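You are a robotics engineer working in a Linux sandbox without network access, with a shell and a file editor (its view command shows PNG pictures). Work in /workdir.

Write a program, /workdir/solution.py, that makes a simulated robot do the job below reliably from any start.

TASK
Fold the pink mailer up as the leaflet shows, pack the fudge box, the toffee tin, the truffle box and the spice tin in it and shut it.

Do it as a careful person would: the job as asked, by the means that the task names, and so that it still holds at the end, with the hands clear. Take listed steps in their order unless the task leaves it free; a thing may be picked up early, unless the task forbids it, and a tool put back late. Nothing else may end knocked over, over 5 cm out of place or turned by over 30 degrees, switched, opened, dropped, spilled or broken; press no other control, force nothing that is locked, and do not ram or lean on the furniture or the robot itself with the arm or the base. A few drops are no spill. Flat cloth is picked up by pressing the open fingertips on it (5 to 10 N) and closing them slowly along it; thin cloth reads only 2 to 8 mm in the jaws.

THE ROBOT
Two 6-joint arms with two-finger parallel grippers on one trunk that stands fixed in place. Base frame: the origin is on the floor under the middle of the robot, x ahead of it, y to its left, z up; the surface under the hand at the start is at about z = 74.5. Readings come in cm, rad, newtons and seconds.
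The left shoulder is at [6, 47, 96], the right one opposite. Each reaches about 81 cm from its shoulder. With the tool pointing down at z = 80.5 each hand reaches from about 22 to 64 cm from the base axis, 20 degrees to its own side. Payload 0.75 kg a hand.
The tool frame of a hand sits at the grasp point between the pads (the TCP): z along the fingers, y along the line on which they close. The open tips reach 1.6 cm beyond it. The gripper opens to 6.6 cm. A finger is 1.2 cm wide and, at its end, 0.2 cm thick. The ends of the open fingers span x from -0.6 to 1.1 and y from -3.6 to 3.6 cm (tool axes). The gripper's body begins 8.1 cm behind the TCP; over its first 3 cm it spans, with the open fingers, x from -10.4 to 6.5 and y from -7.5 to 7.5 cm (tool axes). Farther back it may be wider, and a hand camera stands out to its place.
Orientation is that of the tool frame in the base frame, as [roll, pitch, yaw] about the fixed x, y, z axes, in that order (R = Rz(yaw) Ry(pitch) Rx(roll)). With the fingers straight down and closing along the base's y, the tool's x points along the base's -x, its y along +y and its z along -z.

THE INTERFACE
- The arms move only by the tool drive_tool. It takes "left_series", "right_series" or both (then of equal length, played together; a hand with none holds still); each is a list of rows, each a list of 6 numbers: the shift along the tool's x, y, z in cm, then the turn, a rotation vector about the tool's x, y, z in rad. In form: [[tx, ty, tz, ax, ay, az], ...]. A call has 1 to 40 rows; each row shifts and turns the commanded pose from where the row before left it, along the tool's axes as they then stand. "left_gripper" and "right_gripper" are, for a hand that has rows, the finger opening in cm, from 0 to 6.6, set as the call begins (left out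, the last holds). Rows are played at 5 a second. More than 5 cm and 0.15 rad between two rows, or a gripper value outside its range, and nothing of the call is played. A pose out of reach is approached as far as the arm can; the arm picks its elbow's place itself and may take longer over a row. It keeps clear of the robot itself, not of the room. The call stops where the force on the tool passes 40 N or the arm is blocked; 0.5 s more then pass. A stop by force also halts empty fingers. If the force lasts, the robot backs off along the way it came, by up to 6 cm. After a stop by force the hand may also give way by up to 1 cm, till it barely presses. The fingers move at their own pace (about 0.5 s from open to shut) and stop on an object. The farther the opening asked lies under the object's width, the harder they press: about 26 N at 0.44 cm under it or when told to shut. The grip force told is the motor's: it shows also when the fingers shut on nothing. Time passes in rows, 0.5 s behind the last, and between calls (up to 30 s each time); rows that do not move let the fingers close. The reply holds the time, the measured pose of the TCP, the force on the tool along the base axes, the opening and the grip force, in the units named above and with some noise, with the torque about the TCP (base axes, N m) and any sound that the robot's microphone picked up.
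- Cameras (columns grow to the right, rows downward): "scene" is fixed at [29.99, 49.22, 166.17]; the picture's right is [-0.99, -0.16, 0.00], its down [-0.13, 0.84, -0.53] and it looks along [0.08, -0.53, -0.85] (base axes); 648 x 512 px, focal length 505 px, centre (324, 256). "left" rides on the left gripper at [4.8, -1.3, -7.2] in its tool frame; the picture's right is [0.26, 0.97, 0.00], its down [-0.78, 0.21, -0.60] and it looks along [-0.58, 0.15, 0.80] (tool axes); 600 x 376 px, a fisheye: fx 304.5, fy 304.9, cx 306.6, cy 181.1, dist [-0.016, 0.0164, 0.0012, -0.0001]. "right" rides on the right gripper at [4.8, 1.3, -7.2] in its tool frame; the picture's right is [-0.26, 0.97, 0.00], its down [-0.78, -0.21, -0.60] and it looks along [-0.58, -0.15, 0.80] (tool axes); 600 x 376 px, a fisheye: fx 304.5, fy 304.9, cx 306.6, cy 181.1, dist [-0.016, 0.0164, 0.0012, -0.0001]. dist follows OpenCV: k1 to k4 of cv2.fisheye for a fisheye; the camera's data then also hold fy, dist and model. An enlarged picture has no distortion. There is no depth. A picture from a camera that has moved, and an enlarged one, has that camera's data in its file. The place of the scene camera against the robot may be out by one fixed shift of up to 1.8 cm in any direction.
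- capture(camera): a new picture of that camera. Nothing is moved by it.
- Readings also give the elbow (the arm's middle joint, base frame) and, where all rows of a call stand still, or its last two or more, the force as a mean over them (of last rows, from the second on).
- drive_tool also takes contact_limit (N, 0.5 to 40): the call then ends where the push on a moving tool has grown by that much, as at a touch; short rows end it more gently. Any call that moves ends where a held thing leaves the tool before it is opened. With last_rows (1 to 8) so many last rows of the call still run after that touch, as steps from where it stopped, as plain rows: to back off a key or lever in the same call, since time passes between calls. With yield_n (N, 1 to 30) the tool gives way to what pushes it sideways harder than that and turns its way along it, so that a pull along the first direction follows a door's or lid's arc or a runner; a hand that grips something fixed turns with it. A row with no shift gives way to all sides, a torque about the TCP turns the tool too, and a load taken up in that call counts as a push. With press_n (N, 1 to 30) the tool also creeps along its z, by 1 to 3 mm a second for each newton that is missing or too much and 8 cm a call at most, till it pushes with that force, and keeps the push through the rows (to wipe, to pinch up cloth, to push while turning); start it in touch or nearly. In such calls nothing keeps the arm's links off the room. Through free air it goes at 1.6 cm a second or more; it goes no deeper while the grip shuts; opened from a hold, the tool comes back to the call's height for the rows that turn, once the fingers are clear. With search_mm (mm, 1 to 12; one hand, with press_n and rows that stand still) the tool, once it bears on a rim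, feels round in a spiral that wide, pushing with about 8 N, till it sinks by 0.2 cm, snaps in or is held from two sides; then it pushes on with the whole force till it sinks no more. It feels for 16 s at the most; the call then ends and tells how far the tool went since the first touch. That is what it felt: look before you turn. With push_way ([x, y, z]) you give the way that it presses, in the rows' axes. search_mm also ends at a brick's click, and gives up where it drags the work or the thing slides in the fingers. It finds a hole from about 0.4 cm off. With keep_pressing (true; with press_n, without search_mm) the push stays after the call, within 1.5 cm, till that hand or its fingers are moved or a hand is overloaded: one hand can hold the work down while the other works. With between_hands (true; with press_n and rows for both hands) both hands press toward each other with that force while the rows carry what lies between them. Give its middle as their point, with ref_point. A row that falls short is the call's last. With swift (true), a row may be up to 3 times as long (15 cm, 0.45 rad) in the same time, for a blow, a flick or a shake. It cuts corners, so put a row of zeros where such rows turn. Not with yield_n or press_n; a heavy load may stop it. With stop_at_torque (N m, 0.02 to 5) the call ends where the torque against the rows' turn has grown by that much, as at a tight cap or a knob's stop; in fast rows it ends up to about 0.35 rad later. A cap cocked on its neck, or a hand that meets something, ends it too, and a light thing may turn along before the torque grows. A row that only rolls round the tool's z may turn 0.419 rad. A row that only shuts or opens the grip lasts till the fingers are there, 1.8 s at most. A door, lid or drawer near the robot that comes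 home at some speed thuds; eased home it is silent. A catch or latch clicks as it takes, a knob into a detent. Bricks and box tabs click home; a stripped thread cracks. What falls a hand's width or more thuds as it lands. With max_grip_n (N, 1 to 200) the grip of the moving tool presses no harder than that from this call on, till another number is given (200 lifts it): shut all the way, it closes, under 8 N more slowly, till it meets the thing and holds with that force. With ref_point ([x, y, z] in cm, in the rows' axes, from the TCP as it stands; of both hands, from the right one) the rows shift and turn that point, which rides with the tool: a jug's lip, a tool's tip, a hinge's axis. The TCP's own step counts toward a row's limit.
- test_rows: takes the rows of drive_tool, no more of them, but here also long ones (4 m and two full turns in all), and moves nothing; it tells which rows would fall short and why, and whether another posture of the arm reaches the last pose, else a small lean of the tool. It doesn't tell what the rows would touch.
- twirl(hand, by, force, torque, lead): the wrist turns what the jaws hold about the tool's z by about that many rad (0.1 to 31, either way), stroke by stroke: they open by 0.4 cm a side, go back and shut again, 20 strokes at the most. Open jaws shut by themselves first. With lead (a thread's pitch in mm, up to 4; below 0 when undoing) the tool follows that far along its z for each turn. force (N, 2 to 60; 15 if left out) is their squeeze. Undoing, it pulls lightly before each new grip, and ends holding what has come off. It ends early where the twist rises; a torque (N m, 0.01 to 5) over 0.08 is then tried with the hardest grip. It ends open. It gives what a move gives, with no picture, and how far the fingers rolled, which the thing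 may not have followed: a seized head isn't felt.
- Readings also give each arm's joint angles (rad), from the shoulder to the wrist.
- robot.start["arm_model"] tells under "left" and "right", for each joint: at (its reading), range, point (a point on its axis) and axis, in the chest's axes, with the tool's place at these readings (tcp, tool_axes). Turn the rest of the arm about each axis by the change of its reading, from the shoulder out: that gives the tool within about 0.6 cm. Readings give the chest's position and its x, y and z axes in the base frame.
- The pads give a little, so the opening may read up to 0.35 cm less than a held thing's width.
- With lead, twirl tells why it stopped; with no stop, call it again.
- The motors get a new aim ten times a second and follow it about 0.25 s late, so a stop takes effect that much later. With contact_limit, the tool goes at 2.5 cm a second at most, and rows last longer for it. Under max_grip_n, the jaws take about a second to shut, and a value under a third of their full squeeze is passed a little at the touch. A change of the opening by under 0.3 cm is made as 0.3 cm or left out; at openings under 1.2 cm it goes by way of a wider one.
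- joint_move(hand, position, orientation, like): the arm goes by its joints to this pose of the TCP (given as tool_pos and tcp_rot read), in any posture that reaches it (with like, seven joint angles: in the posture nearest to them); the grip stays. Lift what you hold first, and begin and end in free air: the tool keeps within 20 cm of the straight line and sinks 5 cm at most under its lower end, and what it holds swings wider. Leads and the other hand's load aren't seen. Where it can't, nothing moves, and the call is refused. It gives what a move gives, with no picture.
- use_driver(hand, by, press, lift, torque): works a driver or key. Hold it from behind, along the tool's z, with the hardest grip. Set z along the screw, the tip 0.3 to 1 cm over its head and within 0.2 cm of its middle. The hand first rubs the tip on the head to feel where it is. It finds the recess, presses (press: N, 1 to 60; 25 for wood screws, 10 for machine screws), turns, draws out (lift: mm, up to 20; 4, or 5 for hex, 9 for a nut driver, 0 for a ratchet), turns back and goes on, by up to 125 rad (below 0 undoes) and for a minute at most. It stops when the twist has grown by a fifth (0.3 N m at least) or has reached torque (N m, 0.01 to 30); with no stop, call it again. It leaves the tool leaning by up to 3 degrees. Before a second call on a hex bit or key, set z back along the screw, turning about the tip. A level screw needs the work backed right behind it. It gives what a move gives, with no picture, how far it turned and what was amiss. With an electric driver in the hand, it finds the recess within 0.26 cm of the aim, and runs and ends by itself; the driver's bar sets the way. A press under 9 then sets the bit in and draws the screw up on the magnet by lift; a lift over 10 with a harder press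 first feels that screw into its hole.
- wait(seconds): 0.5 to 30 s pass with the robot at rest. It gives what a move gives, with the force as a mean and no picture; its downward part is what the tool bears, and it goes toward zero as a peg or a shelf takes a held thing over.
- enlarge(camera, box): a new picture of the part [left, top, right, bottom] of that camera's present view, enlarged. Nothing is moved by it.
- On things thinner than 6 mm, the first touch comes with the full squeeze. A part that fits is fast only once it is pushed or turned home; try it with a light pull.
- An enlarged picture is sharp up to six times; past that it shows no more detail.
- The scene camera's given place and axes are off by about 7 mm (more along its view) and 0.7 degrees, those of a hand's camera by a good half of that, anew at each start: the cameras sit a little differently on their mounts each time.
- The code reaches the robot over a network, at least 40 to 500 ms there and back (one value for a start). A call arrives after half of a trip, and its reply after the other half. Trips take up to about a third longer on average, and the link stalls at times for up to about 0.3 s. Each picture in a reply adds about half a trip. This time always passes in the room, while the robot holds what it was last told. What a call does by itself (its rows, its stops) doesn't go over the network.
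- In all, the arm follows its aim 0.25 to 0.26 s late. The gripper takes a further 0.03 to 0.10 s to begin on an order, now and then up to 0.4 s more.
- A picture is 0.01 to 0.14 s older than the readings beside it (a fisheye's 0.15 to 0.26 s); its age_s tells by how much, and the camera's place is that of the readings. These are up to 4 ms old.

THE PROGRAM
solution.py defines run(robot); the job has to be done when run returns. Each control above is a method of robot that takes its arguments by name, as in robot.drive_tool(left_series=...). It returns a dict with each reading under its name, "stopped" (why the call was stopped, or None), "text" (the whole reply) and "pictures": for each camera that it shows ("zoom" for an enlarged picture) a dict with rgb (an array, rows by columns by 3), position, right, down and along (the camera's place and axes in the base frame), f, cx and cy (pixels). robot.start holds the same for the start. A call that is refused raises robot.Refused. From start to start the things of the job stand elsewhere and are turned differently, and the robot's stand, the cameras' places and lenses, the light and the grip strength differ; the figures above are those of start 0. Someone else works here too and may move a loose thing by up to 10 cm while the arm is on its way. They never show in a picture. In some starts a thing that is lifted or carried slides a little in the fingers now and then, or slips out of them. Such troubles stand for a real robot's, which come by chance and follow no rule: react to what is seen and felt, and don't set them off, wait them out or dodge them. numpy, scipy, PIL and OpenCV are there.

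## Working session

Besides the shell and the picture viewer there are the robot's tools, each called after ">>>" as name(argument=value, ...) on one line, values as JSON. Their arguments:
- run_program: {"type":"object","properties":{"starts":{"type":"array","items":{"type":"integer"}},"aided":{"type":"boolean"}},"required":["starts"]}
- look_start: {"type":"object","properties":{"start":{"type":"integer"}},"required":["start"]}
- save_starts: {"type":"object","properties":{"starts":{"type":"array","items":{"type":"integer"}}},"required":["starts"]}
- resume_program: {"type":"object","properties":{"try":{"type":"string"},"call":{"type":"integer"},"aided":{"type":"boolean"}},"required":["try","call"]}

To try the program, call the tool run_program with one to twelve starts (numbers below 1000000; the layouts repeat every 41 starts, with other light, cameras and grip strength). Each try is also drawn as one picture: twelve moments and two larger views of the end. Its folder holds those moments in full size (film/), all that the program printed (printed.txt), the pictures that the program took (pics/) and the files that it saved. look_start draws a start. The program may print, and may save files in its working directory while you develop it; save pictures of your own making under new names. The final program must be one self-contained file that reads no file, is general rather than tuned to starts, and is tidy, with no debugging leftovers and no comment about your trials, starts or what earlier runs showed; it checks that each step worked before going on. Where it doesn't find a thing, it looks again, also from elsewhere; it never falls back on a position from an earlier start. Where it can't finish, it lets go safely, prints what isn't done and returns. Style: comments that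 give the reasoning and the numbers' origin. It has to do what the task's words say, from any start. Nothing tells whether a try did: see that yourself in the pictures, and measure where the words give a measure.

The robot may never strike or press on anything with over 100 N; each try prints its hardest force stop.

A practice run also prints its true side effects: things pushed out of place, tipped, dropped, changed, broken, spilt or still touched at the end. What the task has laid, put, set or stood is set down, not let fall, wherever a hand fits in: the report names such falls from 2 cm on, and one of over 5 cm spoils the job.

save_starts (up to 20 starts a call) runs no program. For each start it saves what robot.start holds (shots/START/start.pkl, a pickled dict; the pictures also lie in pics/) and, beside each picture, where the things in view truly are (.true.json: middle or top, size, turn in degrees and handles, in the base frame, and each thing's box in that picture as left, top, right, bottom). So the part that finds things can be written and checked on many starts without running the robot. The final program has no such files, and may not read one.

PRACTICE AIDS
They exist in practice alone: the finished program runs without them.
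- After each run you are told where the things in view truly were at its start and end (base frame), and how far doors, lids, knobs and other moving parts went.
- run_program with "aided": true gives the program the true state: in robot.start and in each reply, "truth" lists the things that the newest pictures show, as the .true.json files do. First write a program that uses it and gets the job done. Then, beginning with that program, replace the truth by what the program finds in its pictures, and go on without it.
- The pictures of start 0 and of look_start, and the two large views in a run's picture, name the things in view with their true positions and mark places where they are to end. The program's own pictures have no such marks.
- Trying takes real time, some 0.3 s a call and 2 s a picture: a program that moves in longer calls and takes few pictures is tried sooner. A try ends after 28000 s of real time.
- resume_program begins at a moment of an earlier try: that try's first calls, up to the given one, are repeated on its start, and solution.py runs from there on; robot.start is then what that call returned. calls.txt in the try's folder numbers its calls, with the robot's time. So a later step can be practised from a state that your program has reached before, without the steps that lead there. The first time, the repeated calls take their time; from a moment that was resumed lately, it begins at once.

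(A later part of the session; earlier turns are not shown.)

```bash
cd /workdir; cat src/6_fold.py
```

```text
# ----------------------------------------------------------------------------------- folding

# A crease springs back to about half of the angle that it was bent to, so each is bent well past
# its place. Way points are given for the left side and mirrored.
FLOOR_SPOTS = np.array([(1, -3), (3, -3), (3, -7), (-3.5, -7)])
EAR_SPAN, EAR_GRIP = 5.23, {'front': -8.4, 'back': 9.0}  # from its crease to its rim; u at which it is pinched
AT_SLAB = SLAB_FACE + HALF_DEPTH + CARD / 2             # x of the mailer when its back wall lies against the slab
SHOULDER_DOWN, SHOULDER_PLAY = np.eye(6)[1], 0.045      # rad between the aims at which it sinks and rises
PRY_HOVER, PRY_HEIGHT = np.array([1.1, 0.7]), 3.2       # beside an edge and above the table, clear of the hand's error
# Tilt, lean along the edge and swivel of the hand in the two goes of a pry.
PRY_STYLES = (((20, 15, 12), (40, 15, 15)), ((13, 20, 25), (33, 10, 10)), ((13, 10, 10), (25, 20, 15)))


def scoop(out, tilt, along, finger):
    """Axes of an open hand whose given finger lies toward out and lowest, leaning along the edge too."""
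    level = np.c_[finger * np.cross(Z, out), finger * out, -Z]
    return rot(out, -along) @ rot(np.cross(Z, out), tilt) @ level


def from_front(tilt, lean_about_u=0):
    """Closing along v and leaning toward the front wall, the camera's bracket away from the lid."""
    return rot(X, -lean_about_u) @ rot(Y, -tilt) @ DOWN @ rot(Z, 180)


def chain_of(side, angles):
    return {on_side(side, part): angle for part, angle in zip(CHAIN, angles)}


class Folder(Eyes):
    """The moves that make a tray of the flat blank."""

    place = None

    def angle(self, part, side=0):
        return self.mailer.angles[on_side(side, part) if side else part]

    def point(self, panel, angles, point):
        return card_point(panel, {**self.mailer.angles, **angles}, point)

    def until(self, done, move, failure, tries=5):
        """Makes the move and looks, till it is seen to be done."""
        self.attempt, self.caution = 0, 0.0
        for attempt in range(tries):
            if done():
                return
            self.attempt = attempt
            try:
                move()
            except Setback as setback:
                print('Trying again:', setback)
                self.recover()
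            self.look()
        if not done():
            raise GiveUp(failure)

    def recover(self):
        """Opens the fingers off whatever they pinch and draws the hands back."""
        for arm in self.arms:
            arm.load_radius = 0.0
            try:
                self.play({arm: arm.q[None]}, {arm: arm.opening + 1.5}, max_grip_n=200)
                self.withdraw([arm], back=5, up=1)
            except Setback:
                pass

    def either_hand(self, planner):
        """The better of the two hands' plans; the hands take turns at being favoured."""
        return min((planner(arm) for arm in self.arms),
                   key=lambda plan: plan.cost + 0.3 * (plan.arm is self.arms[self.attempt // 2 % 2]) * (self.attempt > 1))

    def release(self, plan):
        if plan.holder is not None:
            self.withdraw([self.other(plan.arm)], up=3)

    def perform(self, plan, step):
        self.begin(plan)
        self.follow({plan.arm: plan.stroke}, step)
        self.release(plan)

    # Getting under the flat card.

    def pry_plan(self, arm, u, ear):
        """Two goes at an ear's edge: the first leaves it a little off the table, so that the second, with the
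        finger laid flatter, slides under it."""
        edge, out, strokes = np.array([u, 14.23 * arm.side, 0]), arm.side * Y, []
        points = edge + [1.5 * out + 3 * Z, PRY_HOVER @ (out, Z), PRY_HEIGHT * Z - 1.6 * out]
        for (i, styles), finger, way in itertools.product(enumerate(PRY_STYLES), (1, -1), (1, -1)):
            axes = [rot(Z, way * swivel) @ scoop(out, tilt, way * along, finger) for tilt, along, swivel in styles]
            corners = [tip(finger, grip) - 0.5 * np.sign(each[2, 0]) * X for each in axes for grip in (OPEN, OPEN, 3.6)]
            strokes.append(Stroke([*points, *points], np.repeat(axes, 3, 0), corners, OPEN,
                                  cost=0.2 * ((i - self.attempt) % len(PRY_STYLES))))
        return self.plan(arm, strokes, [{}, {}, {ear: 40}] * 2, pressers(arm.side, FLOOR_SPOTS), bare=7.2, sink=1.3)

    def pry(self, plan):
        self.begin(plan)
        self.lift_edge(plan.arm, plan.stroke[:2], PRY_HEIGHT)
        self.approach({plan.arm: plan.stroke[3:]})
        self.lift_edge(plan.arm, plan.stroke[3:5], PRY_HEIGHT - 1)
        self.release(plan)

    def lift_edge(self, arm, stroke, height):
        """Lifts a flat ear by friction on its cut edge.

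        The lower corner of one finger is set on the table and closed against the edge with a weak grip,
        which keeps the push even while the hand rises along the edge's arc. The table's pressure is dosed
        with the shoulder joint alone, since friction hides such small forces from the readings.
        """
        out = self.mailer.axes @ (arm.side * Y)

        def corner(q):
            """How far the finger's corner is beside the edge and above the table."""
            position, axes = pose_of(arm.side, q)
            return np.array([out, Z]) @ (position + axes @ stroke.tips[0] - self.mailer.to_base(stroke.points[1])) + PRY_HOVER

        self.follow({arm: stroke}, 1)
        lead = arm.commanded - arm.measured
        slack, sinking = lead[1], (corner(arm.q) - corner(arm.q + 1e-3 * SHOULDER_DOWN))[1] / 1e-3
        touch = np.outer(np.linspace(0.25, 1, 4), SHOULDER_DOWN) * (corner(arm.q)[1] + 0.55) / sinking
        self.play({arm: arm.commanded + arm.errors[:6] + touch}, raw=True)
        position, axes = arm.pose()
        inward = np.linspace(arm.q, joints_for(arm.side, position - max(corner(arm.q)[0] - 0.3, 0) * out, axes), 4)
        self.play({arm: inward + lead + 0.002 * SHOULDER_DOWN}, {arm: 1.6}, hold=3, raw=True, max_grip_n=4.5)
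        lead = (arm.commanded - arm.measured) * (1 - SHOULDER_DOWN)
        self.play({arm: [arm.q + lead + (slack + 0.004) * SHOULDER_DOWN]}, hold=0, raw=True)
        lead = (arm.commanded - arm.measured) * (1 - SHOULDER_DOWN) + (slack - SHOULDER_PLAY) * SHOULDER_DOWN
        (position, axes), rise = arm.pose(), np.linspace(0, height, int(height / 0.35) + 1)[:, None]
        arc = joints_for(arm.side, position + 1.15 * rise * Z - (EAR_SPAN - np.sqrt(EAR_SPAN ** 2 - rise ** 2)) * out, axes)
        self.play({arm: np.r_[[arm.q + 0.015 * SHOULDER_DOWN], arc] + lead}, hold=0, raw=True)
        position, axes = arm.pose()
        self.play({arm: arm.line([(position + 1.5 * (out + Z), axes)], 1)}, {arm: OPEN}, hold=0, max_grip_n=200)

    def tilt_plan(self, arm, wall):
        """Pinches a raised ear and swings the stiffer wall that carries it up and over. On the way the ear is bent
        outward, or it would come to stand on the floor and stop the wall."""
        side, ear, u, strokes = arm.side, on_side(arm.side, wall + ' ear'), EAR_GRIP[wall], []
        swings = np.maximum((-9, 20, 40, 62, 85, 105, 122, 90, 62), self.angle(wall))
        entry = np.array([self.point(ear, {ear: self.angle(ear) - 15}, (u, side * v, -0.8)) for v in (17.5, 16.4, 12.5)])
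        entry[:, 2] = np.maximum(entry[:, 2], (2.5, 0.45, 0.45))
        level = panel_frames(self.mailer.angles)[0][NAMES.index(wall)]
        turns = np.sign(u) * (swings - swings[0])
        for bend, outward in itertools.product((61, 53, 45), (17, 27)):
            bends = bend, bend, 0.8 * bend, 0.4 * bend, -4, -0.7 * outward, -outward, -4, 24
            shapes = [{wall: swing, ear: angle} for swing, angle in zip(swings, bends)]
            frames = [panel_frames(shape)[0][NAMES.index(ear)] for shape in shapes]
            held = [self.point(ear, shape, (u, side * 11.3, CARD / 2)) for shape in shapes]
            for swivel, slip in itertools.product(range(-40, 41, 10), (0, 0.15, 0.3, 0.45, 0.6)):   # the pads can turn on the card
                axes = [level @ lean(side, 44) @ rot(Y, swivel)] * 3
                axes += [frame @ lean(side, 89) @ rot(Y, swivel + slip * turn) for frame, turn in zip(frames, turns)]
                strokes.append(Stroke([*entry, *held], axes, [tip(side, 4.5)] * 3 + [tip()] * len(held), [4.5] * 3 + [0] * len(held),
                                      cost=0.01 * (abs(swivel) + bend - 45 + 120 * slip)))
        return self.plan(arm, strokes, [{}] * 3 + shapes, pressers(side, [(3, -3), (0, -7), (-3.5, -7), (3, -12), (2, -17.5)]), bare=6)

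    def tilt(self, plan):
        self.begin(plan)
        self.follow({plan.arm: plan.stroke[:4]}, 0.8, hold=2)
        if plan.arm.opening < 0.08:
            raise Setback('the card is not between the fingers')
        self.follow({plan.arm: plan.stroke[3:]})
        self.let_go([plan.arm], 3.5, back=6)
        self.release(plan)

    def lift_by_ear(self, wall):
        """The next move toward getting the front or back wall off the table by one of its ears. Where the hands have
        no room or reach, the mailer is first slid so that the ears come nearer to the middle of their range."""
        u = np.sign(EAR_GRIP[wall]) * 8.4

        def is_raised(arm):
            return self.point(on_side(arm.side, wall + ' ear'), {}, (u, 14.23 * arm.side, 0))[2] > 0.7

        def planner(arm):
            tilting = self.tilt_plan(arm, wall)
            if is_raised(arm):
                return tilting._replace(cost=tilting.cost - 0.1 * self.angle(wall + ' ear', arm.side))
            prying = self.pry_plan(arm, u, on_side(arm.side, wall + ' ear'))
            return prying._replace(cost=prying.cost + tilting.cost + 1)

        plan = self.either_hand(planner)
        if plan.cost > 12:
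            self.drag(self.free_place([self.mailer.origin[0] - np.sign(u) * 2.5]))
        elif is_raised(plan.arm):
            self.hopes = {wall: 54, on_side(plan.arm.side, wall + ' ear'): 5}
            self.tilt(plan)
        else:
            self.hopes = {on_side(plan.arm.side, wall + ' ear'): 22}
            self.pry(plan)

    def raise_back_wall(self):
        self.until(lambda: self.angle('back') > 38, lambda: self.lift_by_ear('back'), 'the back wall does not stay up', 10)

    # Front wall and ears.

    def free_place(self, depths):
        """The place at one of these x that is most nearly central and square to the robot, with a clear way
        there and with room for the fingers beyond the side walls."""
        start = self.mailer.vector()[:3]
        outline = np.r_[(self.mailer.rim()[::5] - self.mailer.origin) @ self.mailer.axes, [(0, 23.5, 0.5), (0, -23.5, 0.5)]]

        def cost(place):
            gaps = self.room.gap(np.array([Mailer(*pose).to_base(outline) for pose in np.linspace(start, place, 5)[1:]]))
            return (crowding(gaps[-1].min() - 1) + crowding(gaps.min()) + 20 * (gaps < 0.3).mean()
                    + np.abs(place - (depths[0], 0, 0)) @ (0.05, 0.02, 0.04))

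        return min(np.array(list(itertools.product(depths, range(-12, 9, 2), range(-10, 11, 5)))), key=cost)

    def drag(self, place):
        """Both hands press on the flat side walls and slide the mailer."""
        there, spots = Mailer(*place, self.mailer.angles), {}
        for arm in self.arms:
            options = pressers(-arm.side, [(1, -17.5), (4, -17.5)])
            costs = sum(self.rate(arm, options, [{}], 2.2, 0, mailer)[0] for mailer in (self.mailer, there))
            spots[arm] = self.descent(options[costs.argmin()], 10)
        self.approach(spots)
        self.follow(spots, 0.8)
        pull = 3 * unit(there.origin - self.mailer.origin + 1e-6 * Z) - 10 * Z
        self.play({arm: loaded(arm.side, self.carried(arm, spot, place, 0.8, 2.3), pull, tip()) for arm, spot in spots.items()})
        self.mailer = there
        self.withdraw(self.arms, up=3)

    def carried(self, arm, stroke, place, step=1.0, turn=5.0):
        """Rows in which the hand keeps the stroke's last pose on the mailer while that goes to place."""
        start = self.mailer.vector()[:3]
        count = int(max(np.linalg.norm((place - start)[:2]) / step, abs(place[2] - start[2]) / turn)) + 2
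        poses = [stroke.pose(Mailer(*pose), -1) for pose in np.linspace(start, place, count)]
        return joints_for(arm.side, *(np.array(part) for part in zip(*poses)))

    def settle(self):
        """Brings the mailer far enough from the slab for a hand at its front wall."""
        self.place = self.free_place((36.5, 38))
        self.until(lambda: self.is_settled(1), lambda: self.drag(self.place), 'the mailer does not slide to its working place')

    def is_settled(self, leeway):
        return (np.abs(self.mailer.vector()[:3] - self.place - (0.7 * leeway, 0, 0)) < leeway * np.array((2, 3, 6))).all()

    def settled(self, move):
        """The move, unless the pushes so far have shifted the mailer so that it has to be slid back first."""
        return lambda: move() if self.is_settled(1.5) else self.drag(self.place)

    def raise_front_wall(self):
        self.until(lambda: self.angle('front') > 38, self.settled(lambda: self.lift_by_ear('front')), 'the front wall does not stay up', 10)

    def fold_ear(self, arm, part):
        """The shut fingers come behind an ear and push it round till it lies against its wall."""
        side, ear, sense = arm.side, on_side(arm.side, part), 1 if part == 'back ear' else -1
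        now = self.mailer.angles[ear]
        # Angle, height on the wall, distance from the ear's crease, distance behind it.
        table = [(now, 3.2, 8, 2), (now, 3.2, 4, 1.6)]
        table += [(swing, np.interp(swing, (20, 100), (3, 1.7)), np.interp(swing, (60, 110), (3.8, 4.3)), 0.2)
                  for swing in np.linspace(now + 5, 170, 9)]
        table += [(swing, 2, 4.3, 0.2) for swing in (130, 100, 70)] + [(60, 4, 8, 1.5)]
        points = [self.point(ear, {ear: swing}, (sense * (HALF_DEPTH + up), side * (9 + out), -behind)) for swing, up, out, behind in table]
        shapes = [{ear: max(row[0], 85) if i > 10 else row[0]} for i, row in enumerate(table)]
        strokes = [Stroke(points, [lean(side, tilt, 90 + sense * np.interp(row[0], (30, 150), (first, then)), roll) for row in table])
                   for tilt in (52, 40, 30) for first in (0, 15) for then in (0, -20, -40) for roll in (0, 90, -90)]
        self.hopes = {ear: 85, part.split()[0]: self.angle(part.split()[0])}
        self.perform(self.plan(arm, strokes, shapes, pressers(side, [(0, -3), (0, -7), (2, -13)])), 1.2)

    def fold_ears(self):
        for arm, part in itertools.product(self.arms, ('back ear', 'front ear')):
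            self.until(lambda: self.angle(part, arm.side) > 68, self.settled(lambda: self.fold_ear(arm, part)),
                       'an ear does not stay folded', 7)

    # Side walls.

    def side_plan(self, arm, slant):
        """The shut fingers' way behind a side wall, and the other hand's hold on the slanted front wall.

        The fingertips lift near the rim, which would jam on the fingers if they went farther under a flat wall.
        Once the wall is steep they slide down past its inner creases, which are not to bend yet, and push it over.
        """
        now = self.angle('outer', arm.side)
        table = np.array([      # the fingertips' v and w, and the wall's angle
            (24, 2.5, 0), (23, 0.5, 0), (20.3, 0.5, 4), (19.7, 2.9, 18), (18.7, 5.5, 32), (17, 7.8, 46), (14.7, 9.5, 58), (12.4, 10.3, 70),
            (11.3, 7.5, 74), (10.3, 4.8, 79), (9, 4.9, 95), (7.1, 4.4, 115), (10, 4.6, 85), (13.5, 4.2, 62), (20, 5, 53)])
        points = np.c_[np.full(len(table), -1), table[:, :2] * (arm.side, 1)]
        strokes = [Stroke(points, lean(arm.side, tilt, bearing, roll), cost=0.01 * abs(tilt - 44))
                   for tilt in (37, 44, 51) for bearing in (60, 75, 90) for roll in (0, 180)]
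        holds = [Stroke([(-HALF_DEPTH, -arm.side * v, 0) + 2.1 * slant @ Z], slant @ lean(-arm.side, tilt, 90, roll), cost=0.004 * tilt + 0.03 * v)
                 for v in (0, 2) for tilt in (5, 15, 25) for roll in (90, -90)]
        return self.plan(arm, strokes, [{'front': 75, on_side(arm.side, 'outer'): max(angle, now)} for angle in table[:, 2]], holds, bare=6)

    def lift_side(self, arm):
        """To let the fingers under a side wall, the other hand rocks the tray on its back crease by some 15 degrees.
        It then lets the front wall lean, whose ear would else pin the side wall down, and at last draws back the
        tray, which creeps away when let go."""
        holder, slant = self.other(arm), rot(Y, -15)
        plan = self.side_plan(arm, slant)
        upright, foot = slant.T @ plan.holder.axes[0], plan.holder.points[0] - 2.1 * slant @ Z
        rock = Stroke(foot + [2.1 * Z, (0.1, 0, 3.9), (0.55, 0, 5.6), 2.1 * slant @ Z], [upright] * 3 + [slant @ upright])
        self.hopes = {'front': self.angle('front'), on_side(arm.side, 'outer'): 53}
        self.grasp(holder, self.front_grasp(foot[1], upright))
        self.approach({arm: plan.stroke})
        self.follow({holder: rock[:3]})
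        self.follow({arm: plan.stroke[:3]}, 0.8)
        self.follow({holder: rock[2:]}, 0.8, hold=0)
        self.push([holder], -7 * Z, hold=0)
        self.follow({arm: plan.stroke[2:]}, 1)
        self.withdraw([arm], back=4)
        self.carry(holder, plan.holder, self.place - 1.2 * X)
        self.let_go([holder], OPEN)

    def raise_sides(self):
        """They have to stay steep: once front and back wall stand, the ears pin a flat wall down, whereas a steep
        one pushes them in."""
        for arm in self.arms:
            self.until(lambda: self.angle('outer', arm.side) > 38, lambda: self.lift_side(arm), 'a side wall does not come up')

    def front_grasp(self, v, axes, short=0.0):
        """The stroke that takes the front wall between the fingers and stands it up, to short of upright."""
        u, slant = min(self.point('front', {}, (-11.5, v, 0))[0] + 2, -HALF_DEPTH), rot(Y, -short)
        w, axes = 3.4 if any(item.packed for item in self.room.items) else 2.1, slant @ axes
        return Stroke([(u, v, w) - 6.5 * axes[:, 2], (u, v, w), (-HALF_DEPTH, v, 0) + w * slant @ Z], axes, grips=(OPEN, OPEN, 0))

    @staticmethod
    def pinch(point, axes, opening):
        return Stroke([point - 6 * axes[:, 2], point, point], axes, grips=(opening, opening, 0))

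    def grasp(self, arm, stroke):
        self.approach({arm: stroke}, park=True)
        self.follow({arm: stroke[:2]}, 1.5)
        self.follow({arm: stroke[1:]}, 0.6, hold=3)
        if not 0.08 < arm.opening < 1.6:
            raise Setback('the wall is not between the fingers')

    def carry(self, arm, stroke, place):
        self.play({arm: self.carried(arm, stroke, place)})
        self.mailer = Mailer(*place, self.mailer.angles)

    def carry_margin(self, arm, stroke, place):
        rows = self.carried(arm, stroke, place)
        return joint_margin(rows).min() if np.abs(np.diff(rows, axis=0)).max() < 1 else -1

    def nearest_turn(self, yaw):
        return self.mailer.yaw + (yaw - self.mailer.yaw + 180) % 360 - 180

    def turn(self, x, yaw):
        """Slides the mailer by its front wall to x on the middle line, turned to yaw."""
        near = self.nearest_turn(yaw)
        options = [(arm, self.front_grasp(v, lean(1, 0, 90, roll)), np.array([x, 0, goal]))
                   for arm in self.arms for v in (-4, 4) for roll in (90, -90) for goal in (near - 360, near, near + 360)
                   if abs(goal - self.mailer.yaw) < 230]
        arm, stroke, place = max(options, key=lambda option: self.carry_margin(*option))
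        self.hopes = {'front': self.angle('front')}
        self.grasp(arm, stroke)
        self.carry(arm, stroke, place)
        self.let_go([arm], OPEN)

    def turn_to(self, x, yaw, within):
        self.until(lambda: (np.abs(self.mailer.vector()[:3] - (x, 0, self.nearest_turn(yaw))) < within).all(),
                   lambda: self.turn(x, yaw), 'the mailer cannot be turned')

    def roll_in(self, arm, side, midway):
        """Raises a side wall and rolls its inner half over the ears.

        The inner finger folds the inner wall down, close to its creases so that the outer one of them gives
        first, while the outer finger keeps the wall upright. The squeeze comes low down, where it swings the
        tabs over their slots.
        """
        top, inner = self.angle('top', side), self.angle('inner', side)
        over = 5.6 if top + inner > 70 else 7.5         # a wall that has been rolled before stands lower
        # The inner fingertip's v and w, tilt, opening, inward push, and the three creases.
        table = np.array([
            (21, over - 2.5, 45, 0, 0, 47, top, inner), (14.3, over - 2.2, 45, 0, 0, 47, top, inner), (12, over - 0.5, 45, 0, 1, 67, top, inner),
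            (10.2, over, 45, 0, 2, 82, top, inner), (9.6, 8, 45, 3.7, 2, 84, top, inner), (8, 8.2, 45, 3.7, 3, 90, 35, inner),
            (6.8, 7.3, 44, 3.7, 3, 90, 55, inner), (6.2, 5.9, 30, 3.7, 3, 90, 80, max(inner, 15)), (5.8, 4.5, 14, 3.7, 3, 90, 90, 30),
            (5.7, 3.3, 3, 3.7, 2, 90, 90, 45), (6.4, 2.8, 0, 3, 1, 90, 90, 55), (6.4, 0.9, 0, 3, 1, 90, 90, 65), (8.4, 1.4, 0, 1, 0, 90, 88, 88)])
        v, w, tilts, grips, pushes = table[:, :5].T
        strokes = [Stroke(np.c_[1.6 + 0 * v, side * v, w],
                          [from_front(np.interp(tilt, (10, 32), (last, first)), side * tilt) for tilt in tilts],
                          [tip(side, grip) for grip in grips], grips, np.outer(pushes, -side * Y), 0.01 * (abs(last - first) + first))
                   for first in (0, 7, 14, 21, 28) for last in (21, 28, 35)]
        stroke = self.plan(arm, strokes, [chain_of(side, row[5:]) for row in table], bare=9.5, beside=self.other(arm).q).stroke
        self.hopes = chain_of(side, (90, 85, 95))
        self.approach({arm: stroke})
        self.follow({arm: stroke[:4]}, 1)
        midway()
        self.follow({arm: stroke[3:]}, 1)
        self.set_grip([arm], 0, hold=3)
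        self.slide_tabs_in(arm)

    def slide_tabs_in(self, arm):
        """The squeezed tabs stand just over their slots, held up by the pad: with a weak grip it drags them down."""
        self.push([arm], -4 * Z, hold=2, max_grip_n=6)
        self.push([arm], -14 * Z, hold=3)
        self.let_go([arm], 4, back=8)

    def seat(self, arm, side):
        """Presses the rolled wall's top down till the tabs click home."""
        spots = [Stroke([(-2.5, 8.5 * side, 6.4)], rot(Y, -tilt) @ DOWN @ rot(Z, roll), cost=0.01 * abs(tilt - 22))
                 for tilt in (12, 22, 32) for roll in (90, -90, 180)]
        descent = self.descent(self.plan(arm, spots, [{}], bare=3.5, beside=self.other(arm).q).stroke, 18)
        self.hopes = chain_of(side, (90, 91, 89))
        self.approach({arm: descent})
        self.follow({arm: descent}, 0.8, hold=2)
        self.withdraw([arm], up=3)

    def lock_side(self, holder, side, midway=lambda: None):
        self.look(holder)
        self.roll_in(self.other(holder), side, midway)
        self.look(holder)
        if self.mailer.is_locked(side):
            self.seat(self.other(holder), side)

    def reseat(self, side):
        """For a wall that holds without having clicked: its tabs stand on the floor beside the slots."""
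        arm = self.right if side > 0 else self.left
        self.grasp(arm, self.pinch((1.6, 9 * side, 1.6), from_front(25), 3))
        self.slide_tabs_in(arm)
        self.look()
        if self.mailer.is_locked(side):
            self.seat(arm, side)

    def back_against_slab(self):
        """Feels for the slab and eases off again, since a wall that leans inward is in the rolled wall's way."""
        position, axes = pose_of(1, self.left.goal)
        hold = Stroke([(position - self.mailer.origin) @ self.mailer.axes], self.mailer.axes.T @ axes, tips=0)
        self.carry(self.left, hold, np.array([AT_SLAB, self.mailer.origin[1], self.nearest_turn(180)]))
        for _ in range(2):
            self.push([self.left], -10 * X - 4 * Z, hold=2)
        eased = joints_for(1, self.left.pose()[0] + 0.35 * X, axes)
        self.play({self.left: loaded(1, eased[None], -4 * Z, tip())}, hold=2)
        self.mailer = Mailer(AT_SLAB + 0.35, *self.mailer.vector()[1:3], {**self.mailer.angles, 'back': 87})

    def lock_at_slab(self):
        """Front and back wall must both stand upright while the first side is rolled in, and only one hand
        is free to hold: so it pinches the front wall and backs the back wall against the slab, the last
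        bit of the way only when the side wall has passed the edge of the lid's wing."""
        self.turn_to(35, 180, (4, 4, 20))
        near, clear = (np.array([x, 0, self.nearest_turn(180)]) for x in (AT_SLAB + 1.4, 33))
        stroke = self.front_grasp(-5.5, lean(-1, 15, 90, -90), 5)
        self.hopes = {'front': 86}
        self.grasp(self.left, stroke)
        try:
            self.carry(self.left, stroke, near)
            self.hopes = {'front': 86, 'back': 79}
            self.mailer = self.mailer.folded(self.hopes)
            self.lock_side(self.left, 1, self.back_against_slab)
        except Setback:
            self.let_go([self.right], self.right.opening + 2)
            raise
        finally:        # at the slab it overhangs the table's edge, so it is never let go there
            self.travel({self.right: self.parking(self.right)})
            self.carry(self.left, stroke, clear)
            self.mailer = self.mailer.folded({'front': 53, 'back': 47})     # unless the side wall holds them up
            self.hopes = {**chain_of(1, (90, 90, 90)), 'front': 85, 'back': 85}
        self.let_go([self.left], OPEN)

    def lock_second_side(self):
        """The finished wall keeps front and back upright now, and is a handle for the other hand."""
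        self.turn_to(33, 180, (2.5, 4, 12))
        self.grasp(self.right, self.pinch((-1.5, 9, 3.4), from_front(25), 4))
        self.push([self.right], -6 * Z)
        self.lock_side(self.right, -1)
        self.let_go([self.right], 4)

    def lock_sides(self):
        for side, lock in ((1, self.lock_at_slab), (-1, self.lock_second_side)):
            clicks = self.clicks
            self.until(lambda: self.mailer.is_locked(side) and (self.clicks > clicks or self.attempt > 3),
                       lambda: self.reseat(side) if self.mailer.is_locked(side) else lock(), 'a side wall does not lock', 7)
```

```bash
cd /workdir; cat src/7_close.py; cat src/4_motion.py
```

```text
# -------------------------------------------------------------------------- packing, shutting

PACKING_PLACE = 36.5, 0, (2, 4, 10)     # x, yaw and leeway: both hands reach the lid and keep off the slab


class Job(Folder):
    """Packs the tray and shuts its lid."""

    @staticmethod
    def item_grasp(item, yaw):
        """The hand leans as it will in the mailer, its fingertips 8 mm above the item's bottom."""
        axes = rot(Z, yaw) @ from_front(item.leans[0])
        return item.top - (item.size[2] - 0.8) * Z - axes @ tip(), axes

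    def pick(self, arm, item):
        def cost(yaw):
            q = joints_for(arm.side, *self.item_grasp(item, yaw))
            centres, radii = arm.balls(q[None], OPEN)
            room = np.minimum(self.mailer.gap(centres), self.fixed_gap(arm, q[None], centres)) - radii
            return crowding(room.min()) + crowding(12 * joint_margin(q)) + 0.05 * np.abs(q - arm.q).sum()

        yaw = min(np.arange(0, 360, 15) if item.is_round else item.yaw + np.array([0, 180]), key=cost)
        position, axes = self.item_grasp(item, yaw)
        self.travel({arm: (position - 7 * axes[:, 2], axes)}, {arm: OPEN})
        # A last picture shows that it is still there, and from so near the arm's errors hardly count.
        match, top, turn = Overview([self.view(arm)], item.top, 1.7).find(item)
        if match > 0.8 * GOOD_MATCH:
            item.top, yaw = top, yaw + (0 if item.is_round else (turn - yaw + 90) % 180 - 90)
        elif self.attempt % 2 == 0:         # seen there afresh, it is only lost in glare
            raise Setback(f'the {item.name} is not where it was')
        position, axes = self.item_grasp(item, yaw)
        self.play({arm: arm.line([(position - 3 * axes[:, 2], axes), (position, axes)], 1.5)})
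        self.set_grip([arm], 0, hold=5, max_grip_n=8)       # a carton takes no more
        self.check_load(arm, item)
        arm.load_radius = item.size[0] / 2 + 0.5
        self.play({arm: arm.line([(position + 7 * Z, axes)], 2)})

    @staticmethod
    def check_load(arm, item):
        if abs(arm.opening - item.size[1]) > 0.6:
            raise Setback(f'the {item.name} is not in the hand')

    def put(self, arm, item):
        """A box goes in tilted, as the finger beside the wall needs room, and settles when the hand opens."""
        along, tilt = item.leans
        axes, berth = from_front(along, -item.side * tilt), np.array([*item.berth, 1.1 + np.sin(np.radians(tilt)) * item.size[1] / 2])
        stroke = Stroke([berth + (-1.5, 0, 7.5), berth + 2.5 * Z, berth], axes)
        self.approach({arm: stroke}, park=True)
        self.check_load(arm, item)
        self.follow({arm: stroke}, 1)
        self.check_load(arm, item)
        arm.load_radius = 0.0
        self.set_grip([arm], item.size[1] + 0.6)
        position, axes = arm.pose()
        self.play({arm: arm.line([(position - back * axes[:, 2] + back / 2 * Z, axes) for back in (2, 6)], 1.5)}, max_grip_n=200)
        item.packed = True

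    def pack_item(self, item):
        self.find_item(item)
        if (np.abs((item.top - self.mailer.origin) @ self.mailer.axes)[:2] < (4, 7)).all():
            item.packed = True      # it has slid out of the fingers into the mailer
            return
        arm, self.room.in_hand = self.arms[int(item.top[1] < 0)], item
        try:
            self.pick(arm, item)
            self.put(arm, item)
        except Setback:
            if arm.load_radius:
                item.top[:2] = arm.pose()[0][:2]
                self.put_aside(arm, item)
            raise
        finally:
            self.room.in_hand = None

    def put_aside(self, arm, item):
        """Sets a thing that is still in the hand back down on its board."""
        if abs(arm.opening - item.size[1]) < 0.6:
            middle, axes = self.room.boards[item.side < 0]
            item.top = np.r_[(middle + (-4.5 if item.is_round else 4.5) * axes[:, 0])[:2], BOARD_TOP + item.size[2]]
            position, axes = max((self.item_grasp(item, yaw) for yaw in range(0, 360, 45)),
                                 key=lambda pose: joint_margin(joints_for(arm.side, *pose)))
            self.withdraw([arm], up=4)
            self.travel({arm: (position + 6 * Z, axes)})
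            self.play({arm: arm.line([(position, axes)], 1.2)})

    def pack(self):
        self.turn_to(*PACKING_PLACE)
        for item in self.room.items:
            self.until(lambda: item.packed, lambda: self.pack_item(item), f'the {item.name} is not packed')

    def end_pinch(self, panel, point, shapes, swivel, tilt=0, opening=4.0):
        """The stroke that pinches a wing or the flap from the lid's far end, takes it through the shapes and
        leaves it; the fingers are swivelled in the card's plane and, in the end, tilted out of it."""
        fingers, index, poses = rot(Z, swivel) @ -X, NAMES.index(panel), []
        for shape, back in zip([{}] * 3 + shapes + shapes[-1:] * 2, [6] + [0] * (len(shapes) + 3) + [6]):
            turns, shifts = panel_frames({**self.mailer.angles, **shape})
            axes = rot(np.cross(fingers, Z), tilt * min(shape.get(panel, 0) / 90, 1) ** 2) @ tool_axes(fingers, -np.sign(point[1]) * Z)
            poses.append((turns[index] @ (np.array([*point, CARD / 2]) - back * fingers) + shifts[index], turns[index] @ axes))
        return Stroke(*zip(*poses), grips=[opening] * 2 + [0] * (len(shapes) + 1) + [3] * 2)

    def bend_pinched(self, strokes):
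        self.approach(strokes)
        self.follow({arm: stroke[:3] for arm, stroke in strokes.items()}, 1.2, hold=2)
        if min(arm.opening for arm in strokes) < 0.08:
            raise Setback('the card is not between the fingers')
        self.follow({arm: stroke[2:] for arm, stroke in strokes.items()})

    def fold_wings(self):
        """Both hands pinch the wings of the upright lid and, for want of room, overbend them by turns."""
        now = np.array([self.angle('wing', 1), self.angle('wing', -1), self.angle('lid')])
        course = np.r_[np.linspace(now, (60, 60, 0), 5)[1:], np.linspace((60, 60, 0), (125, 55, 0), 5)[1:],
                       np.linspace((125, 55, 0), (55, 125, 0), 5)[1:], np.linspace((55, 125, 0), (66, 66, 0), 5)[1:]]
        shapes = [dict(zip(('left wing', 'right wing', 'lid'), row)) for row in course]
        self.hopes = {'left wing': 59, 'right wing': 59, 'lid': 0}
        self.bend_pinched({arm: self.end_pinch(on_side(arm.side, 'wing'), (19.4, 10.3 * arm.side), shapes, 12 * arm.side, 8)
                           for arm in self.arms})

    def fold_flap(self, course, rest):
        """The right hand takes the flap through the course of lid and flap angles, while the left one keeps
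        the light tray from sliding or tipping. The lid leans back to keep the hand above the tray."""
        course = np.array([(self.angle('lid'), self.angle('flap')), *course], float)
        shapes = [dict(zip(('lid', 'flap'), row)) for a, b in zip(course, course[1:]) for row in np.linspace(a, b, 4)[1:]]
        holds = [Stroke([(-HALF_DEPTH, 3.3, 3.5)], lean(1, tilt, 90, roll)) for tilt in (30, 38, 46) for roll in (90, -90)]
        strokes = [self.end_pinch('flap', (FLAP_ROOT + 2.6, v), shapes, swivel) for v in (-4, -2, -0.01) for swivel in range(-30, 31, 10)]
        plan = self.plan(self.right, strokes, [{}] * 3 + shapes + shapes[-1:] * 2, holds, bare=9)
        self.hopes = {'lid': -5, 'flap': rest}
        self.grasp(self.left, self.pinch(plan.holder.points[0], plan.holder.axes[0], 3.5))
        self.bend_pinched({self.right: plan.stroke})
        self.let_go([self.left], 3.5)

    def corner_block(self, side, table, first_slope):
        """The stroke of a half-open hand that sits astride a corner of the lid, one finger on the wing."""
        grip, depth, wing, rows = 3.4, 2.1, on_side(side, 'wing'), []
        for lid, fold, out, up, squeeze, push in table:
            normal, along = rot(Y, -lid) @ X, rot(Y, -lid) @ Z
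            across = unit(depth * normal - side * np.sqrt(grip ** 2 - depth ** 2) * Y)
            slope = np.interp(lid, (-10, 80), (first_slope, 78))
            axes = tool_axes(rot(across, -side * slope) @ -along, -side * across)
            point = self.point(wing, {'lid': lid, wing: fold}, (19.5, 10.35 * side, 0)) + out * side * Y + up * normal
            rows.append((point, axes, tip(side, grip), grip, -squeeze * side * Y - push * normal))
        return Stroke(*zip(*rows), cost=0.01 * abs(first_slope - 25))

    def lead_wings_in(self):
        """The hands squeeze the wings in and carry the lid down. It goes well beyond the angle at which the
        wings are inside, so as not to spring back out, and is eased up again."""
        lid, wing = self.angle('lid'), min(self.angle('wing', 1), self.angle('wing', -1))
        # Lid, wing, distance out and up from there, push inward and downward.
        table = [(lid, wing, 2, 3, 0, 0), (lid, wing, 1, 0.8, 0, 0), (lid, (wing + 90) / 2, 0, 0.3, 1, 0), (lid, 90, 0, 0, 5, 0)]
        table += [(swing, 90, 0, 0, 5, 1.5) for swing in np.linspace(lid + 2, max(lid + 4, 58), 8)]
        table += [(62, 90, 0, 0, 0, 2), (64, 90, 1.6, 0, 0, 2), (72, 90, 1.6, 0, 0, 3), (81, 90, 1.6, 0, 0, 4),
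                  (70, 90, 1.6, 0, 0, 1), (58, 90, 1.6, 0, 0, 0), (46, 90, 1.6, 0, 0, 0), (46, 90, 2.5, 3, 0, 0)]
        self.hopes = {'lid': 48, 'left wing': 88, 'right wing': 88}
        shapes = [{'lid': row[0], 'left wing': row[1], 'right wing': row[1]} for row in table]
        strokes = {arm: self.plan(arm, [self.corner_block(arm.side, table, slope) for slope in (4, 11, 18, 25)], shapes, bare=9).stroke
                   for arm in self.arms}
        self.approach(strokes)
        self.follow(strokes, 0.6)

    def tuck_flap(self):
        """The right hand's front finger folds the flap under, and its rear one takes the lid down till the
        flap is inside, while the left hand's fingers behind the back wall keep the tray in place."""
        lid, flap = max(self.angle('lid'), 50), self.angle('flap')
        # Lid, flap, distance from the flap's crease, lean, opening and push.
        table = [(lid, flap - 35, 4.2, 12, OPEN, 0), (lid, flap - 5, 4.2, 15, OPEN, 0), (lid, 85, 4.1, 20, OPEN, 1), (lid + 1, 100, 4, 22, OPEN, 3),
                 (lid + 2, 110, 3.8, 25, OPEN, 4), (lid + 2, 110, 3.8, 25, 4.6, 4), (66, 110, 3.6, 24, 4.6, 4),
                 (75, 104, 2, 12, 4.6, 2), (86, 88, 0.2, 0, 4.6, 0)]
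        lids, flaps, along, tilts, grips, pushes = np.array(table, float).T
        shapes = [{'lid': a, 'flap': b} for a, b in zip(lids, flaps)]
        points = [self.point('flap', shape, (FLAP_ROOT + d, -2.5, -0.1)) for shape, d in zip(shapes, along)]
        inward = pushes[:, None] * np.array([rot(Y, -swing) @ -X for swing in lids + flaps])
        strokes = [Stroke(points, [lean(-1, tilt, 0, roll) for tilt in tilts], [tip(finger, grip) for grip in grips], grips, inward)
                   for roll, finger in ((0, -1), (180, 1))]
        stops = [Stroke([(6.8, 1.5, 3.5)], lean(1, tilt, bearing, roll), cost=0.01 * (abs(tilt - 55) + abs(bearing - 112)))
                 for tilt in (48, 55, 62) for bearing in (104, 112, 120) for roll in (0, 180)]
        _, _, stroke, stop = self.plan(self.right, strokes, shapes, stops, bare=9)
        point, axes = stop.points[0], stop.axes[0]
        arrival = Stroke([point + 2 * X - 3 * axes[:, 2], point + 2 * X, point], axes)
        self.hopes = {'lid': 82, 'flap': 96}
        self.approach({self.left: arrival, self.right: stroke})
        self.follow({self.left: arrival}, 0.8)
        self.follow({self.right: stroke, self.left: Stroke([point] * len(table), axes, loads=-np.outer(inward[:, 0].clip(0), X))}, 1)
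        self.withdraw([self.right], up=5)
        self.follow({self.left: arrival[::-1]})

    def press_lid(self):
        stroke = Stroke([(-3.5, -2, 12), (-3.9, -2, 8), (-3.9, -2, 6.4), (-3.9, -2, 6.1), (-3.9, -2, 6.1)], lean(-1, 15, 60),
                        loads=np.outer((0, 1, 2, 6, 14), -Z))
        self.hopes = {'lid': 91, 'flap': 89, 'left wing': 90, 'right wing': 90}
        self.approach({self.right: stroke}, park=True)
        self.follow({self.right: stroke}, 0.6, hold=3)
        self.withdraw([self.right], up=5)

    def work_on_lid(self):
        lid, flap, wing = self.angle('lid'), self.angle('flap'), min(self.angle('wing', 1), self.angle('wing', -1))
        if lid > 60 and flap > 88:
            self.press_lid()
        elif lid > 42 and flap > 45:
            self.tuck_flap()
        elif wing < 40 and flap > 25:       # it is in the way of the fingers on the wings
            self.fold_flap([(-10, 30), (-10, -20), (-5, 0)], 0)
        elif wing < 40:
            self.fold_wings()
        elif flap < 50:
            self.fold_flap([(-25, 60), (-48, 132), (-25, 85), (6, 62)], 61)
        else:
            self.lead_wings_in()

    def shut(self):
        self.turn_to(*PACKING_PLACE)
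        self.until(lambda: self.angle('lid') > 86, self.work_on_lid, 'the lid does not stay shut', 14)

    STAGES = ('calibrate', 'survey', 'raise_back_wall', 'settle', 'raise_front_wall', 'fold_ears', 'raise_sides',
              'lock_sides', 'pack', 'shut')


def run(robot):
    job = Job(robot)
    for i, stage in enumerate(Job.STAGES):
        try:
            getattr(job, stage)()
        except (GiveUp, Setback, robot.Refused) as reason:
            job.recover()
            print(f'Stopped: {reason}. Not done:', ', '.join(Job.STAGES[i:]).replace('_', ' '))
            return

# ------------------------------------------------------------------------------------ moving

# Friction and weight leave each joint off its aim (rad): by the first row after a move upward
# in its angle, by the second after a move downward. Measured in free air and refined on the way.
JOINT_LAG = np.array([[-3.5, -8, -13, -4.5, -2, -4], [3.5, 30, 4, 4.5, 8, 4]]) * 1e-3


class Arm:
    """An arm's readings, its calibration and its last orders, the joints kept as the motors count them."""

    def __init__(self, name, side, start):
        self.name, self.side, self.errors, self.lag = name, side, np.zeros(12), JOINT_LAG.copy()
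        self.grip, self.load_radius, self.adrift = OPEN, 0.0, False
        self.read(start)
        self.commanded = self.wanted = self.measured
        camera, (position, axes) = start['pictures'][name], pose_of(side, self.measured)
        self.lens = {'size': camera['rgb'].shape[:2], **{key: camera[key] for key in ('f', 'fy', 'cx', 'cy', 'dist')}}
        self.mount = axes.T @ (camera['position'] - position), axes.T @ np.c_[camera['right'], camera['down'], camera['along']]

    def read(self, reply):
        axes = Rotation.from_euler('xyz', reply[self.name + '_tcp_rot']).as_matrix()
        self.measured = joints_for(self.side, np.array(reply[self.name + '_tool_pos']), axes)
        self.flipped = reply[self.name + '_joint angles'][5] < 0
        self.opening, self.force = reply[self.name + '_opening'], np.linalg.norm(reply[self.name + '_wrist_force'])
< truncated lines 251-338 >
...    rows.append(start + np.interp(np.linspace(0, spent[-1], int(spent[-1]) + 2)[1:], spent, share)[:, None] * (end - start))
    return np.concatenate(rows)


class Hands:
    """Moves both arms about the mailer and the things round it."""

    def __init__(self, robot):
        self.robot, self.random = robot, np.random.default_rng(0)
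        self.left, self.right = self.arms = [Arm(name, side, robot.start) for name, side in (('left', 1), ('right', -1))]
        self.mailer, self.room, self.clicks = Mailer(30, 0, 0), Room(), 0
        self.attempt, self.caution = 0, 0.0       # of the present move; room added at the slab after falling short

    def other(self, arm):
        return self.right if arm is self.left else self.left

    def play(self, paths, grips=None, hold=1, raw=False, resumes=3, **options):
        """Drives the arms along their rows of joint angles and waits for hold rows more."""
        count = max(len(path) for path in paths.values()) + hold
        orders = {arm: arm.orders(np.asarray(path), count, raw) for arm, path in paths.items()}
        poses = {arm: list(zip(*pose_of(arm.side, np.r_[[arm.commanded], orders[arm][1]]))) for arm in paths}
        rows, sources = {arm: [] for arm in paths}, []
        for i in range(count):
            split = max(pieces(*poses[arm][i:i + 2], 4.9, 0.148) for arm in paths)
            sources += [i] * split
            for arm in paths:
                chain_of_poses = [poses[arm][i], *zip(*between(*poses[arm][i:i + 2], split))]
                rows[arm] += [np.r_[a[1].T @ (b[0] - a[0]), rotvec(a[1].T @ b[1])].tolist()
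                              for a, b in zip(chain_of_poses, chain_of_poses[1:])]
        for arm, grip in (grips or {}).items():
            arm.grip = options[arm.name + '_gripper'] = float(np.clip(grip, 0, OPEN))
        for first in range(0, len(sources), 40):
            reply = self.robot.drive_tool(**{arm.name + '_series': rows[arm][first:first + 40] for arm in paths}, **options)
            for arm in self.arms:
                arm.read(reply)
            self.clicks += reply['text'].count('click')
            if reply['stopped'] or 'out of reach' in reply['text']:
                for arm in self.arms:       # a stop takes the push off both arms
                    arm.commanded = arm.wanted = arm.measured
                    arm.adrift |= not reply['stopped']
                if not reply['stopped']:
                    self.caution += 0.8
                    raise Setback('an arm fell short')
                row = re.search(r'row (\d+)', reply['stopped'])
                # Springy card that slides off a finger is reported like a lost load.
                if 'left the tool' not in reply['stopped'] or any(arm.load_radius for arm in paths) or not resumes:
                    raise Setback(reply['stopped'])
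                done = sources[min(first + int(row.group(1)) - 1, len(sources) - 1) if row else first]
                rest = {arm: path[min(done, len(path) - 1):] for arm, path in paths.items()}
                return self.play(rest, None, hold, raw, resumes - 1, **options)
        for arm, (wanted, commanded) in orders.items():
            arm.wanted, arm.commanded = arm.measured if raw else wanted[-1], commanded[-1]

    def set_grip(self, arms, opening, hold=2, **options):
        self.play({arm: arm.goal[None] for arm in arms}, dict.fromkeys(arms, opening), hold, **options)

    def push(self, arms, force, hold=1, **options):
        """The fingertips press with this force from where they are."""
        self.play({arm: loaded(arm.side, arm.q[None], force, tip()) for arm in arms}, hold=hold, **options)

    def let_go(self, arms, opening, back=7.0):
        """Takes the push off, opens the fingers and draws them back along themselves."""
        self.play({arm: arm.q[None] for arm in arms}, dict.fromkeys(arms, opening), max_grip_n=200)
        self.withdraw(arms, back=back)

    def withdraw(self, arms, back=0.0, up=0.0):
        paths = {}
        for arm in arms:
            position, axes = arm.pose()
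            path = arm.line([(position, axes), (position - back * axes[:, 2] + up * Z, axes)], 1.7)
            paths[arm] = path[:1 + int(np.cumprod(joint_margin(path[1:]) > -0.08).sum())]
        self.play(paths, hold=0)

    def anchor(self, arm):
        """Rows are steps from the robot's own aim, which shifts where it could not follow: sets it anew,
        with the wrist bent the usual way. The left arm counts its joints as the mirror image of the right."""
        position, axes = pose_of(arm.side, arm.commanded)
        like = np.insert(arm.commanded * (-arm.side, 1, 1, -arm.side, 1, -arm.side), 2, 0)
        try:
            arm.read(self.robot.joint_move(hand=arm.name, position=position.tolist(), like=like.tolist(),
                                           orientation=Rotation.from_matrix(axes).as_euler('xyz').tolist()))
        except self.robot.Refused:
            return
        arm.wanted, arm.adrift = arm.measured, False

    # Travel through free air.

    def fixed_gap(self, arm, q, centres, sink=0.0):
        """Distance of the balls' centres from the room and from the slab, which the robot shuns by
        another centimetre, going by its own readings."""
        (position, axes), (read_position, read_axes) = pose_of(arm.side, q), pose_of(arm.side, q - arm.errors[:6])
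        as_read = read_position[:, None] + (centres - position[:, None]) @ axes @ np.swapaxes(read_axes, 1, 2)
        slab = np.hypot(np.maximum(as_read[..., 0] - SLAB_FACE - 1.2, 0), np.maximum(as_read[..., 2] - SLAB_TOP - 0.1 - sink, 0))
        return np.minimum(slab - self.caution, self.room.gap(centres))

    def gaps(self, arm, q, opening, other_q):
        """Room left round the arm at each row, with the other arm at other_q."""
        centres, radii = arm.balls(q, opening)
        gap = np.minimum(np.minimum(self.mailer.gap(centres), centres[..., 2] - TABLE), self.fixed_gap(arm, q, centres))
        others, other_radii = self.other(arm).balls(other_q[None], OPEN)
        return np.minimum((gap - radii).min(1), ball_gap(centres, radii, others[0], other_radii) - 1)

    def route(self, arm, goal, opening, other_q):
        """Rows to the goal that keep 2.5 cm of room, or near their ends as much as there is; or None."""
        ends = np.array([arm.q, goal])
        end_gaps, (positions, axes) = self.gaps(arm, ends, opening, other_q) - 0.3, pose_of(arm.side, ends)

        def is_clear(rows):
            rows = np.r_[rows, (rows + np.r_[ends[:1], rows[:-1]]) / 2]
            away = np.linalg.norm(pose_of(arm.side, rows)[0][:, None] - positions, axis=2)
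            return (self.gaps(arm, rows, opening, other_q) >= np.minimum(2.5, (end_gaps + 0.15 * away).min(1))).all()

        detours = [joint_line(arm.side, ends)]
        if is_clear(detours[0]):
            return detours[0]
        for i in range(240):        # by way of points drawn back from the ends, ever farther afield
            back, up = self.random.uniform(0, (8, 8 + i / 12), (2, 2)).T[..., None]
            aside = self.random.normal(size=(2, 3)) * (i / 50, i / 50, 0)
            stops = joints_for(arm.side, positions - back * axes[..., 2] + up * Z + aside, axes)
            stops = (stops[:1], stops[1:], stops)[i % 3]
            if joint_margin(stops).min() > 0:
                detours.append(joint_line(arm.side, [ends[0], *stops, goal]))
        return next((rows for rows in sorted(detours[1:], key=len) if is_clear(rows)), None)

    def stay_apart(self, paths):
        count = max(len(path) for path in paths.values())
        left, right = (arm.balls(paths[arm][np.minimum(np.arange(count), len(paths[arm]) - 1)], OPEN) for arm in self.arms)
        gaps = [ball_gap(left[0][i:i + 1], left[1], right[0][i], right[1])[0] for i in range(count)]
        return min(gaps) > min(4, gaps[0] - 0.3, gaps[-1] - 0.3)

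    def travel(self, poses, grips=None, may_park=True):
        """Takes the hands to these poses, together where their ways do not meet."""
        goals, grips = {arm: joints_for(arm.side, *pose) for arm, pose in poses.items()}, grips or {}
        if min(joint_margin(goal) for goal in goals.values()) < -0.05:
            raise Setback('a pose is out of reach')
        for order in itertools.permutations(goals):
            places, paths = {arm: arm.q for arm in self.arms}, {}
            for arm in order:
                others, other_radii = self.other(arm).balls(places[self.other(arm)][None], 0)
                if ball_gap(*arm.balls(goals[arm][None], 0), others[0], other_radii)[0] > (-1 if arm is order[-1] else 2):
                    paths[arm] = self.route(arm, goals[arm], max(arm.grip, grips.get(arm, 0)), places[self.other(arm)])
                if paths.get(arm) is None:
                    break
                places[arm] = goals[arm]
            else:
                for part in [paths] if len(paths) == 2 and self.stay_apart(paths) else [{arm: paths[arm]} for arm in order]:
                    starts = {arm: arm.q for arm in part}
                    self.play(part, {arm: grips[arm] for arm in part if arm in grips})
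                    for arm in part:
                        arm.learn_lag(np.r_[[starts[arm]], part[arm]])
                return
        if len(goals) < 2 or not may_park:
            raise Setback('no free way')
        self.travel({arm: self.parking(arm) for arm in goals}, may_park=False)
        self.travel(poses, grips, may_park=False)

    @staticmethod
    def parking(arm):
        return np.array([32, 31 * arm.side, 100.0]), DOWN

    # Strokes on the card.

    def rate(self, arm, strokes, shapes, bare, sink, mailer=None):
        """Cost of each stroke by the room that it leaves, with the balls that it sweeps.

        shapes gives the creases' angles at each way point; the hand may touch the card within bare of
        its tool point; it may come sink nearer to the slab's top, as a pressing hand stands higher than told.
        """
        mailer = mailer or self.mailer
        points, axes, tips = (np.array([getattr(stroke, part) for stroke in strokes]) for part in ('points', 'axes', 'tips'))
        q = joints_for(arm.side, *mailer.tool_pose(points, axes, tips))
        margin = np.where(np.abs(np.diff(q, axis=1)).max((1, 2), initial=0) < 1.5, joint_margin(q).min(1), -1)
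        card, fixed, swept = [], [], []
        for i, grip in enumerate(strokes[0].grips):
            centres, radii = arm_balls(arm.side, q[:, i], grip)
            own = np.r_[hand_balls(arm.side, grip)[:, :3], np.full((6, 3), 99)]
            touching = 9.0 * (np.linalg.norm(own - tips[:, i, None], axis=2) < bare)
            for shape in shapes if len(points[0]) == 1 else shapes[i:i + 1]:
                card.append(mailer.folded(shape).gap(centres) + touching - radii)
            table = centres[..., 2] - TABLE + 9.0 * (np.abs(own[:, 2]) < 6)
            fixed.append(np.minimum(table, self.fixed_gap(arm, q[:, i], centres, sink)) - radii)
            swept.append(centres)
        room = np.c_[np.min(card, (0, 2)) + 0.8, np.min(fixed, (0, 2)) + 0.3, 12 * margin]
        cost = crowding(room).sum(1) + 20 * (margin < 0) + [stroke.cost for stroke in strokes]
        return cost, np.concatenate(swept, 1), np.tile(radii, len(swept))

    def plan(self, arm, strokes, shapes, holders=(), bare=4.0, sink=0.0, beside=None):
        """The stroke that leaves most room, with that one of the other hand's holders (strokes of one way
        point) that suits it best; without holders, beside is that arm's posture if it is near."""
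        costs, swept, radii = self.rate(arm, strokes, shapes, bare, sink)
        other = self.other(arm)
        if holders:
            holder_costs, holder_balls, holder_radii = self.rate(other, holders, shapes, 2.2, 2.0)
        else:
            beside = joints_for(other.side, *self.parking(other)) if beside is None else beside
            holders, holder_costs, (holder_balls, holder_radii) = [None], np.zeros(1), arm_balls(other.side, beside[None], 0)
        kept, plans = np.argsort(holder_costs)[:200], []
        for i in np.argsort(costs)[:8]:
            totals = costs[i] + holder_costs[kept] + crowding(ball_gap(holder_balls[kept], holder_radii, swept[i], radii) - 0.7)
            plans.append(Plan(totals.min(), arm, strokes[i], holders[kept[totals.argmin()]]))
        return min(plans, key=lambda plan: plan.cost)

    def approach(self, strokes, park=False):
        """Travels to the strokes' first way points; with park, a hand that has none gets out of the way."""
        poses = {arm: stroke.pose(self.mailer, 0) for arm, stroke in strokes.items()}
        parked = {arm: self.parking(arm) for arm in self.arms if park}
        self.travel({**parked, **poses}, {arm: stroke.grips[0] for arm, stroke in strokes.items()})

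    def follow(self, strokes, step=1.2, hold=1, **options):
        """Goes on from the strokes' first way points to their last, in one call for each opening."""
        paths, count = {arm: [] for arm in strokes}, len(next(iter(strokes.values())).points)
        for i in range(1, count):
            ends = {arm: (stroke.pose(self.mailer, i - 1), stroke.pose(self.mailer, i)) for arm, stroke in strokes.items()}
            rows = max(pieces(*pair, step, 0.11) for pair in ends.values())
            for arm, stroke in strokes.items():
                loads = np.linspace(stroke.loads[i - 1], stroke.loads[i], rows + 1)[1:] @ self.mailer.axes.T
                paths[arm] += list(loaded(arm.side, joints_for(arm.side, *between(*ends[arm], rows)), loads, stroke.tips[i]))
            if i == count - 1 or any(stroke.grips[i + 1] != stroke.grips[i] for stroke in strokes.values()):
                self.play({arm: np.array(path) for arm, path in paths.items()},
                          {arm: stroke.grips[i] for arm, stroke in strokes.items()}, hold, **options)
                paths = {arm: [] for arm in strokes}

    @staticmethod
    def descent(spot, force):
        """The stroke that sets the shut fingertips on a spot from above and presses."""
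        return Stroke(spot.points + np.outer((2.5, 0, 0, 0), Z), spot.axes, loads=np.outer((0, 0, 0.5, 1), -force * Z))

    def begin(self, plan):
        """Brings the working hand to its start and has the other press the card to the table.

        Up to 18 N hold against the few newtons that a crease takes; the reading, which has the
        joints' friction in it, has to stay clear of the force stop at 40 N.
        """
        if plan.cost > 20:
            raise Setback('no room for the move')
        if plan.holder is None:
            return self.approach({plan.arm: plan.stroke}, park=True)
        holder, descent = self.other(plan.arm), self.descent(plan.holder, 10)
        self.approach({holder: descent, plan.arm: plan.stroke})
        self.follow({holder: descent}, 0.8)
        self.push([holder], -np.clip(10 + 0.7 * (28 - holder.force), 8, 18) * Z, hold=0)
```

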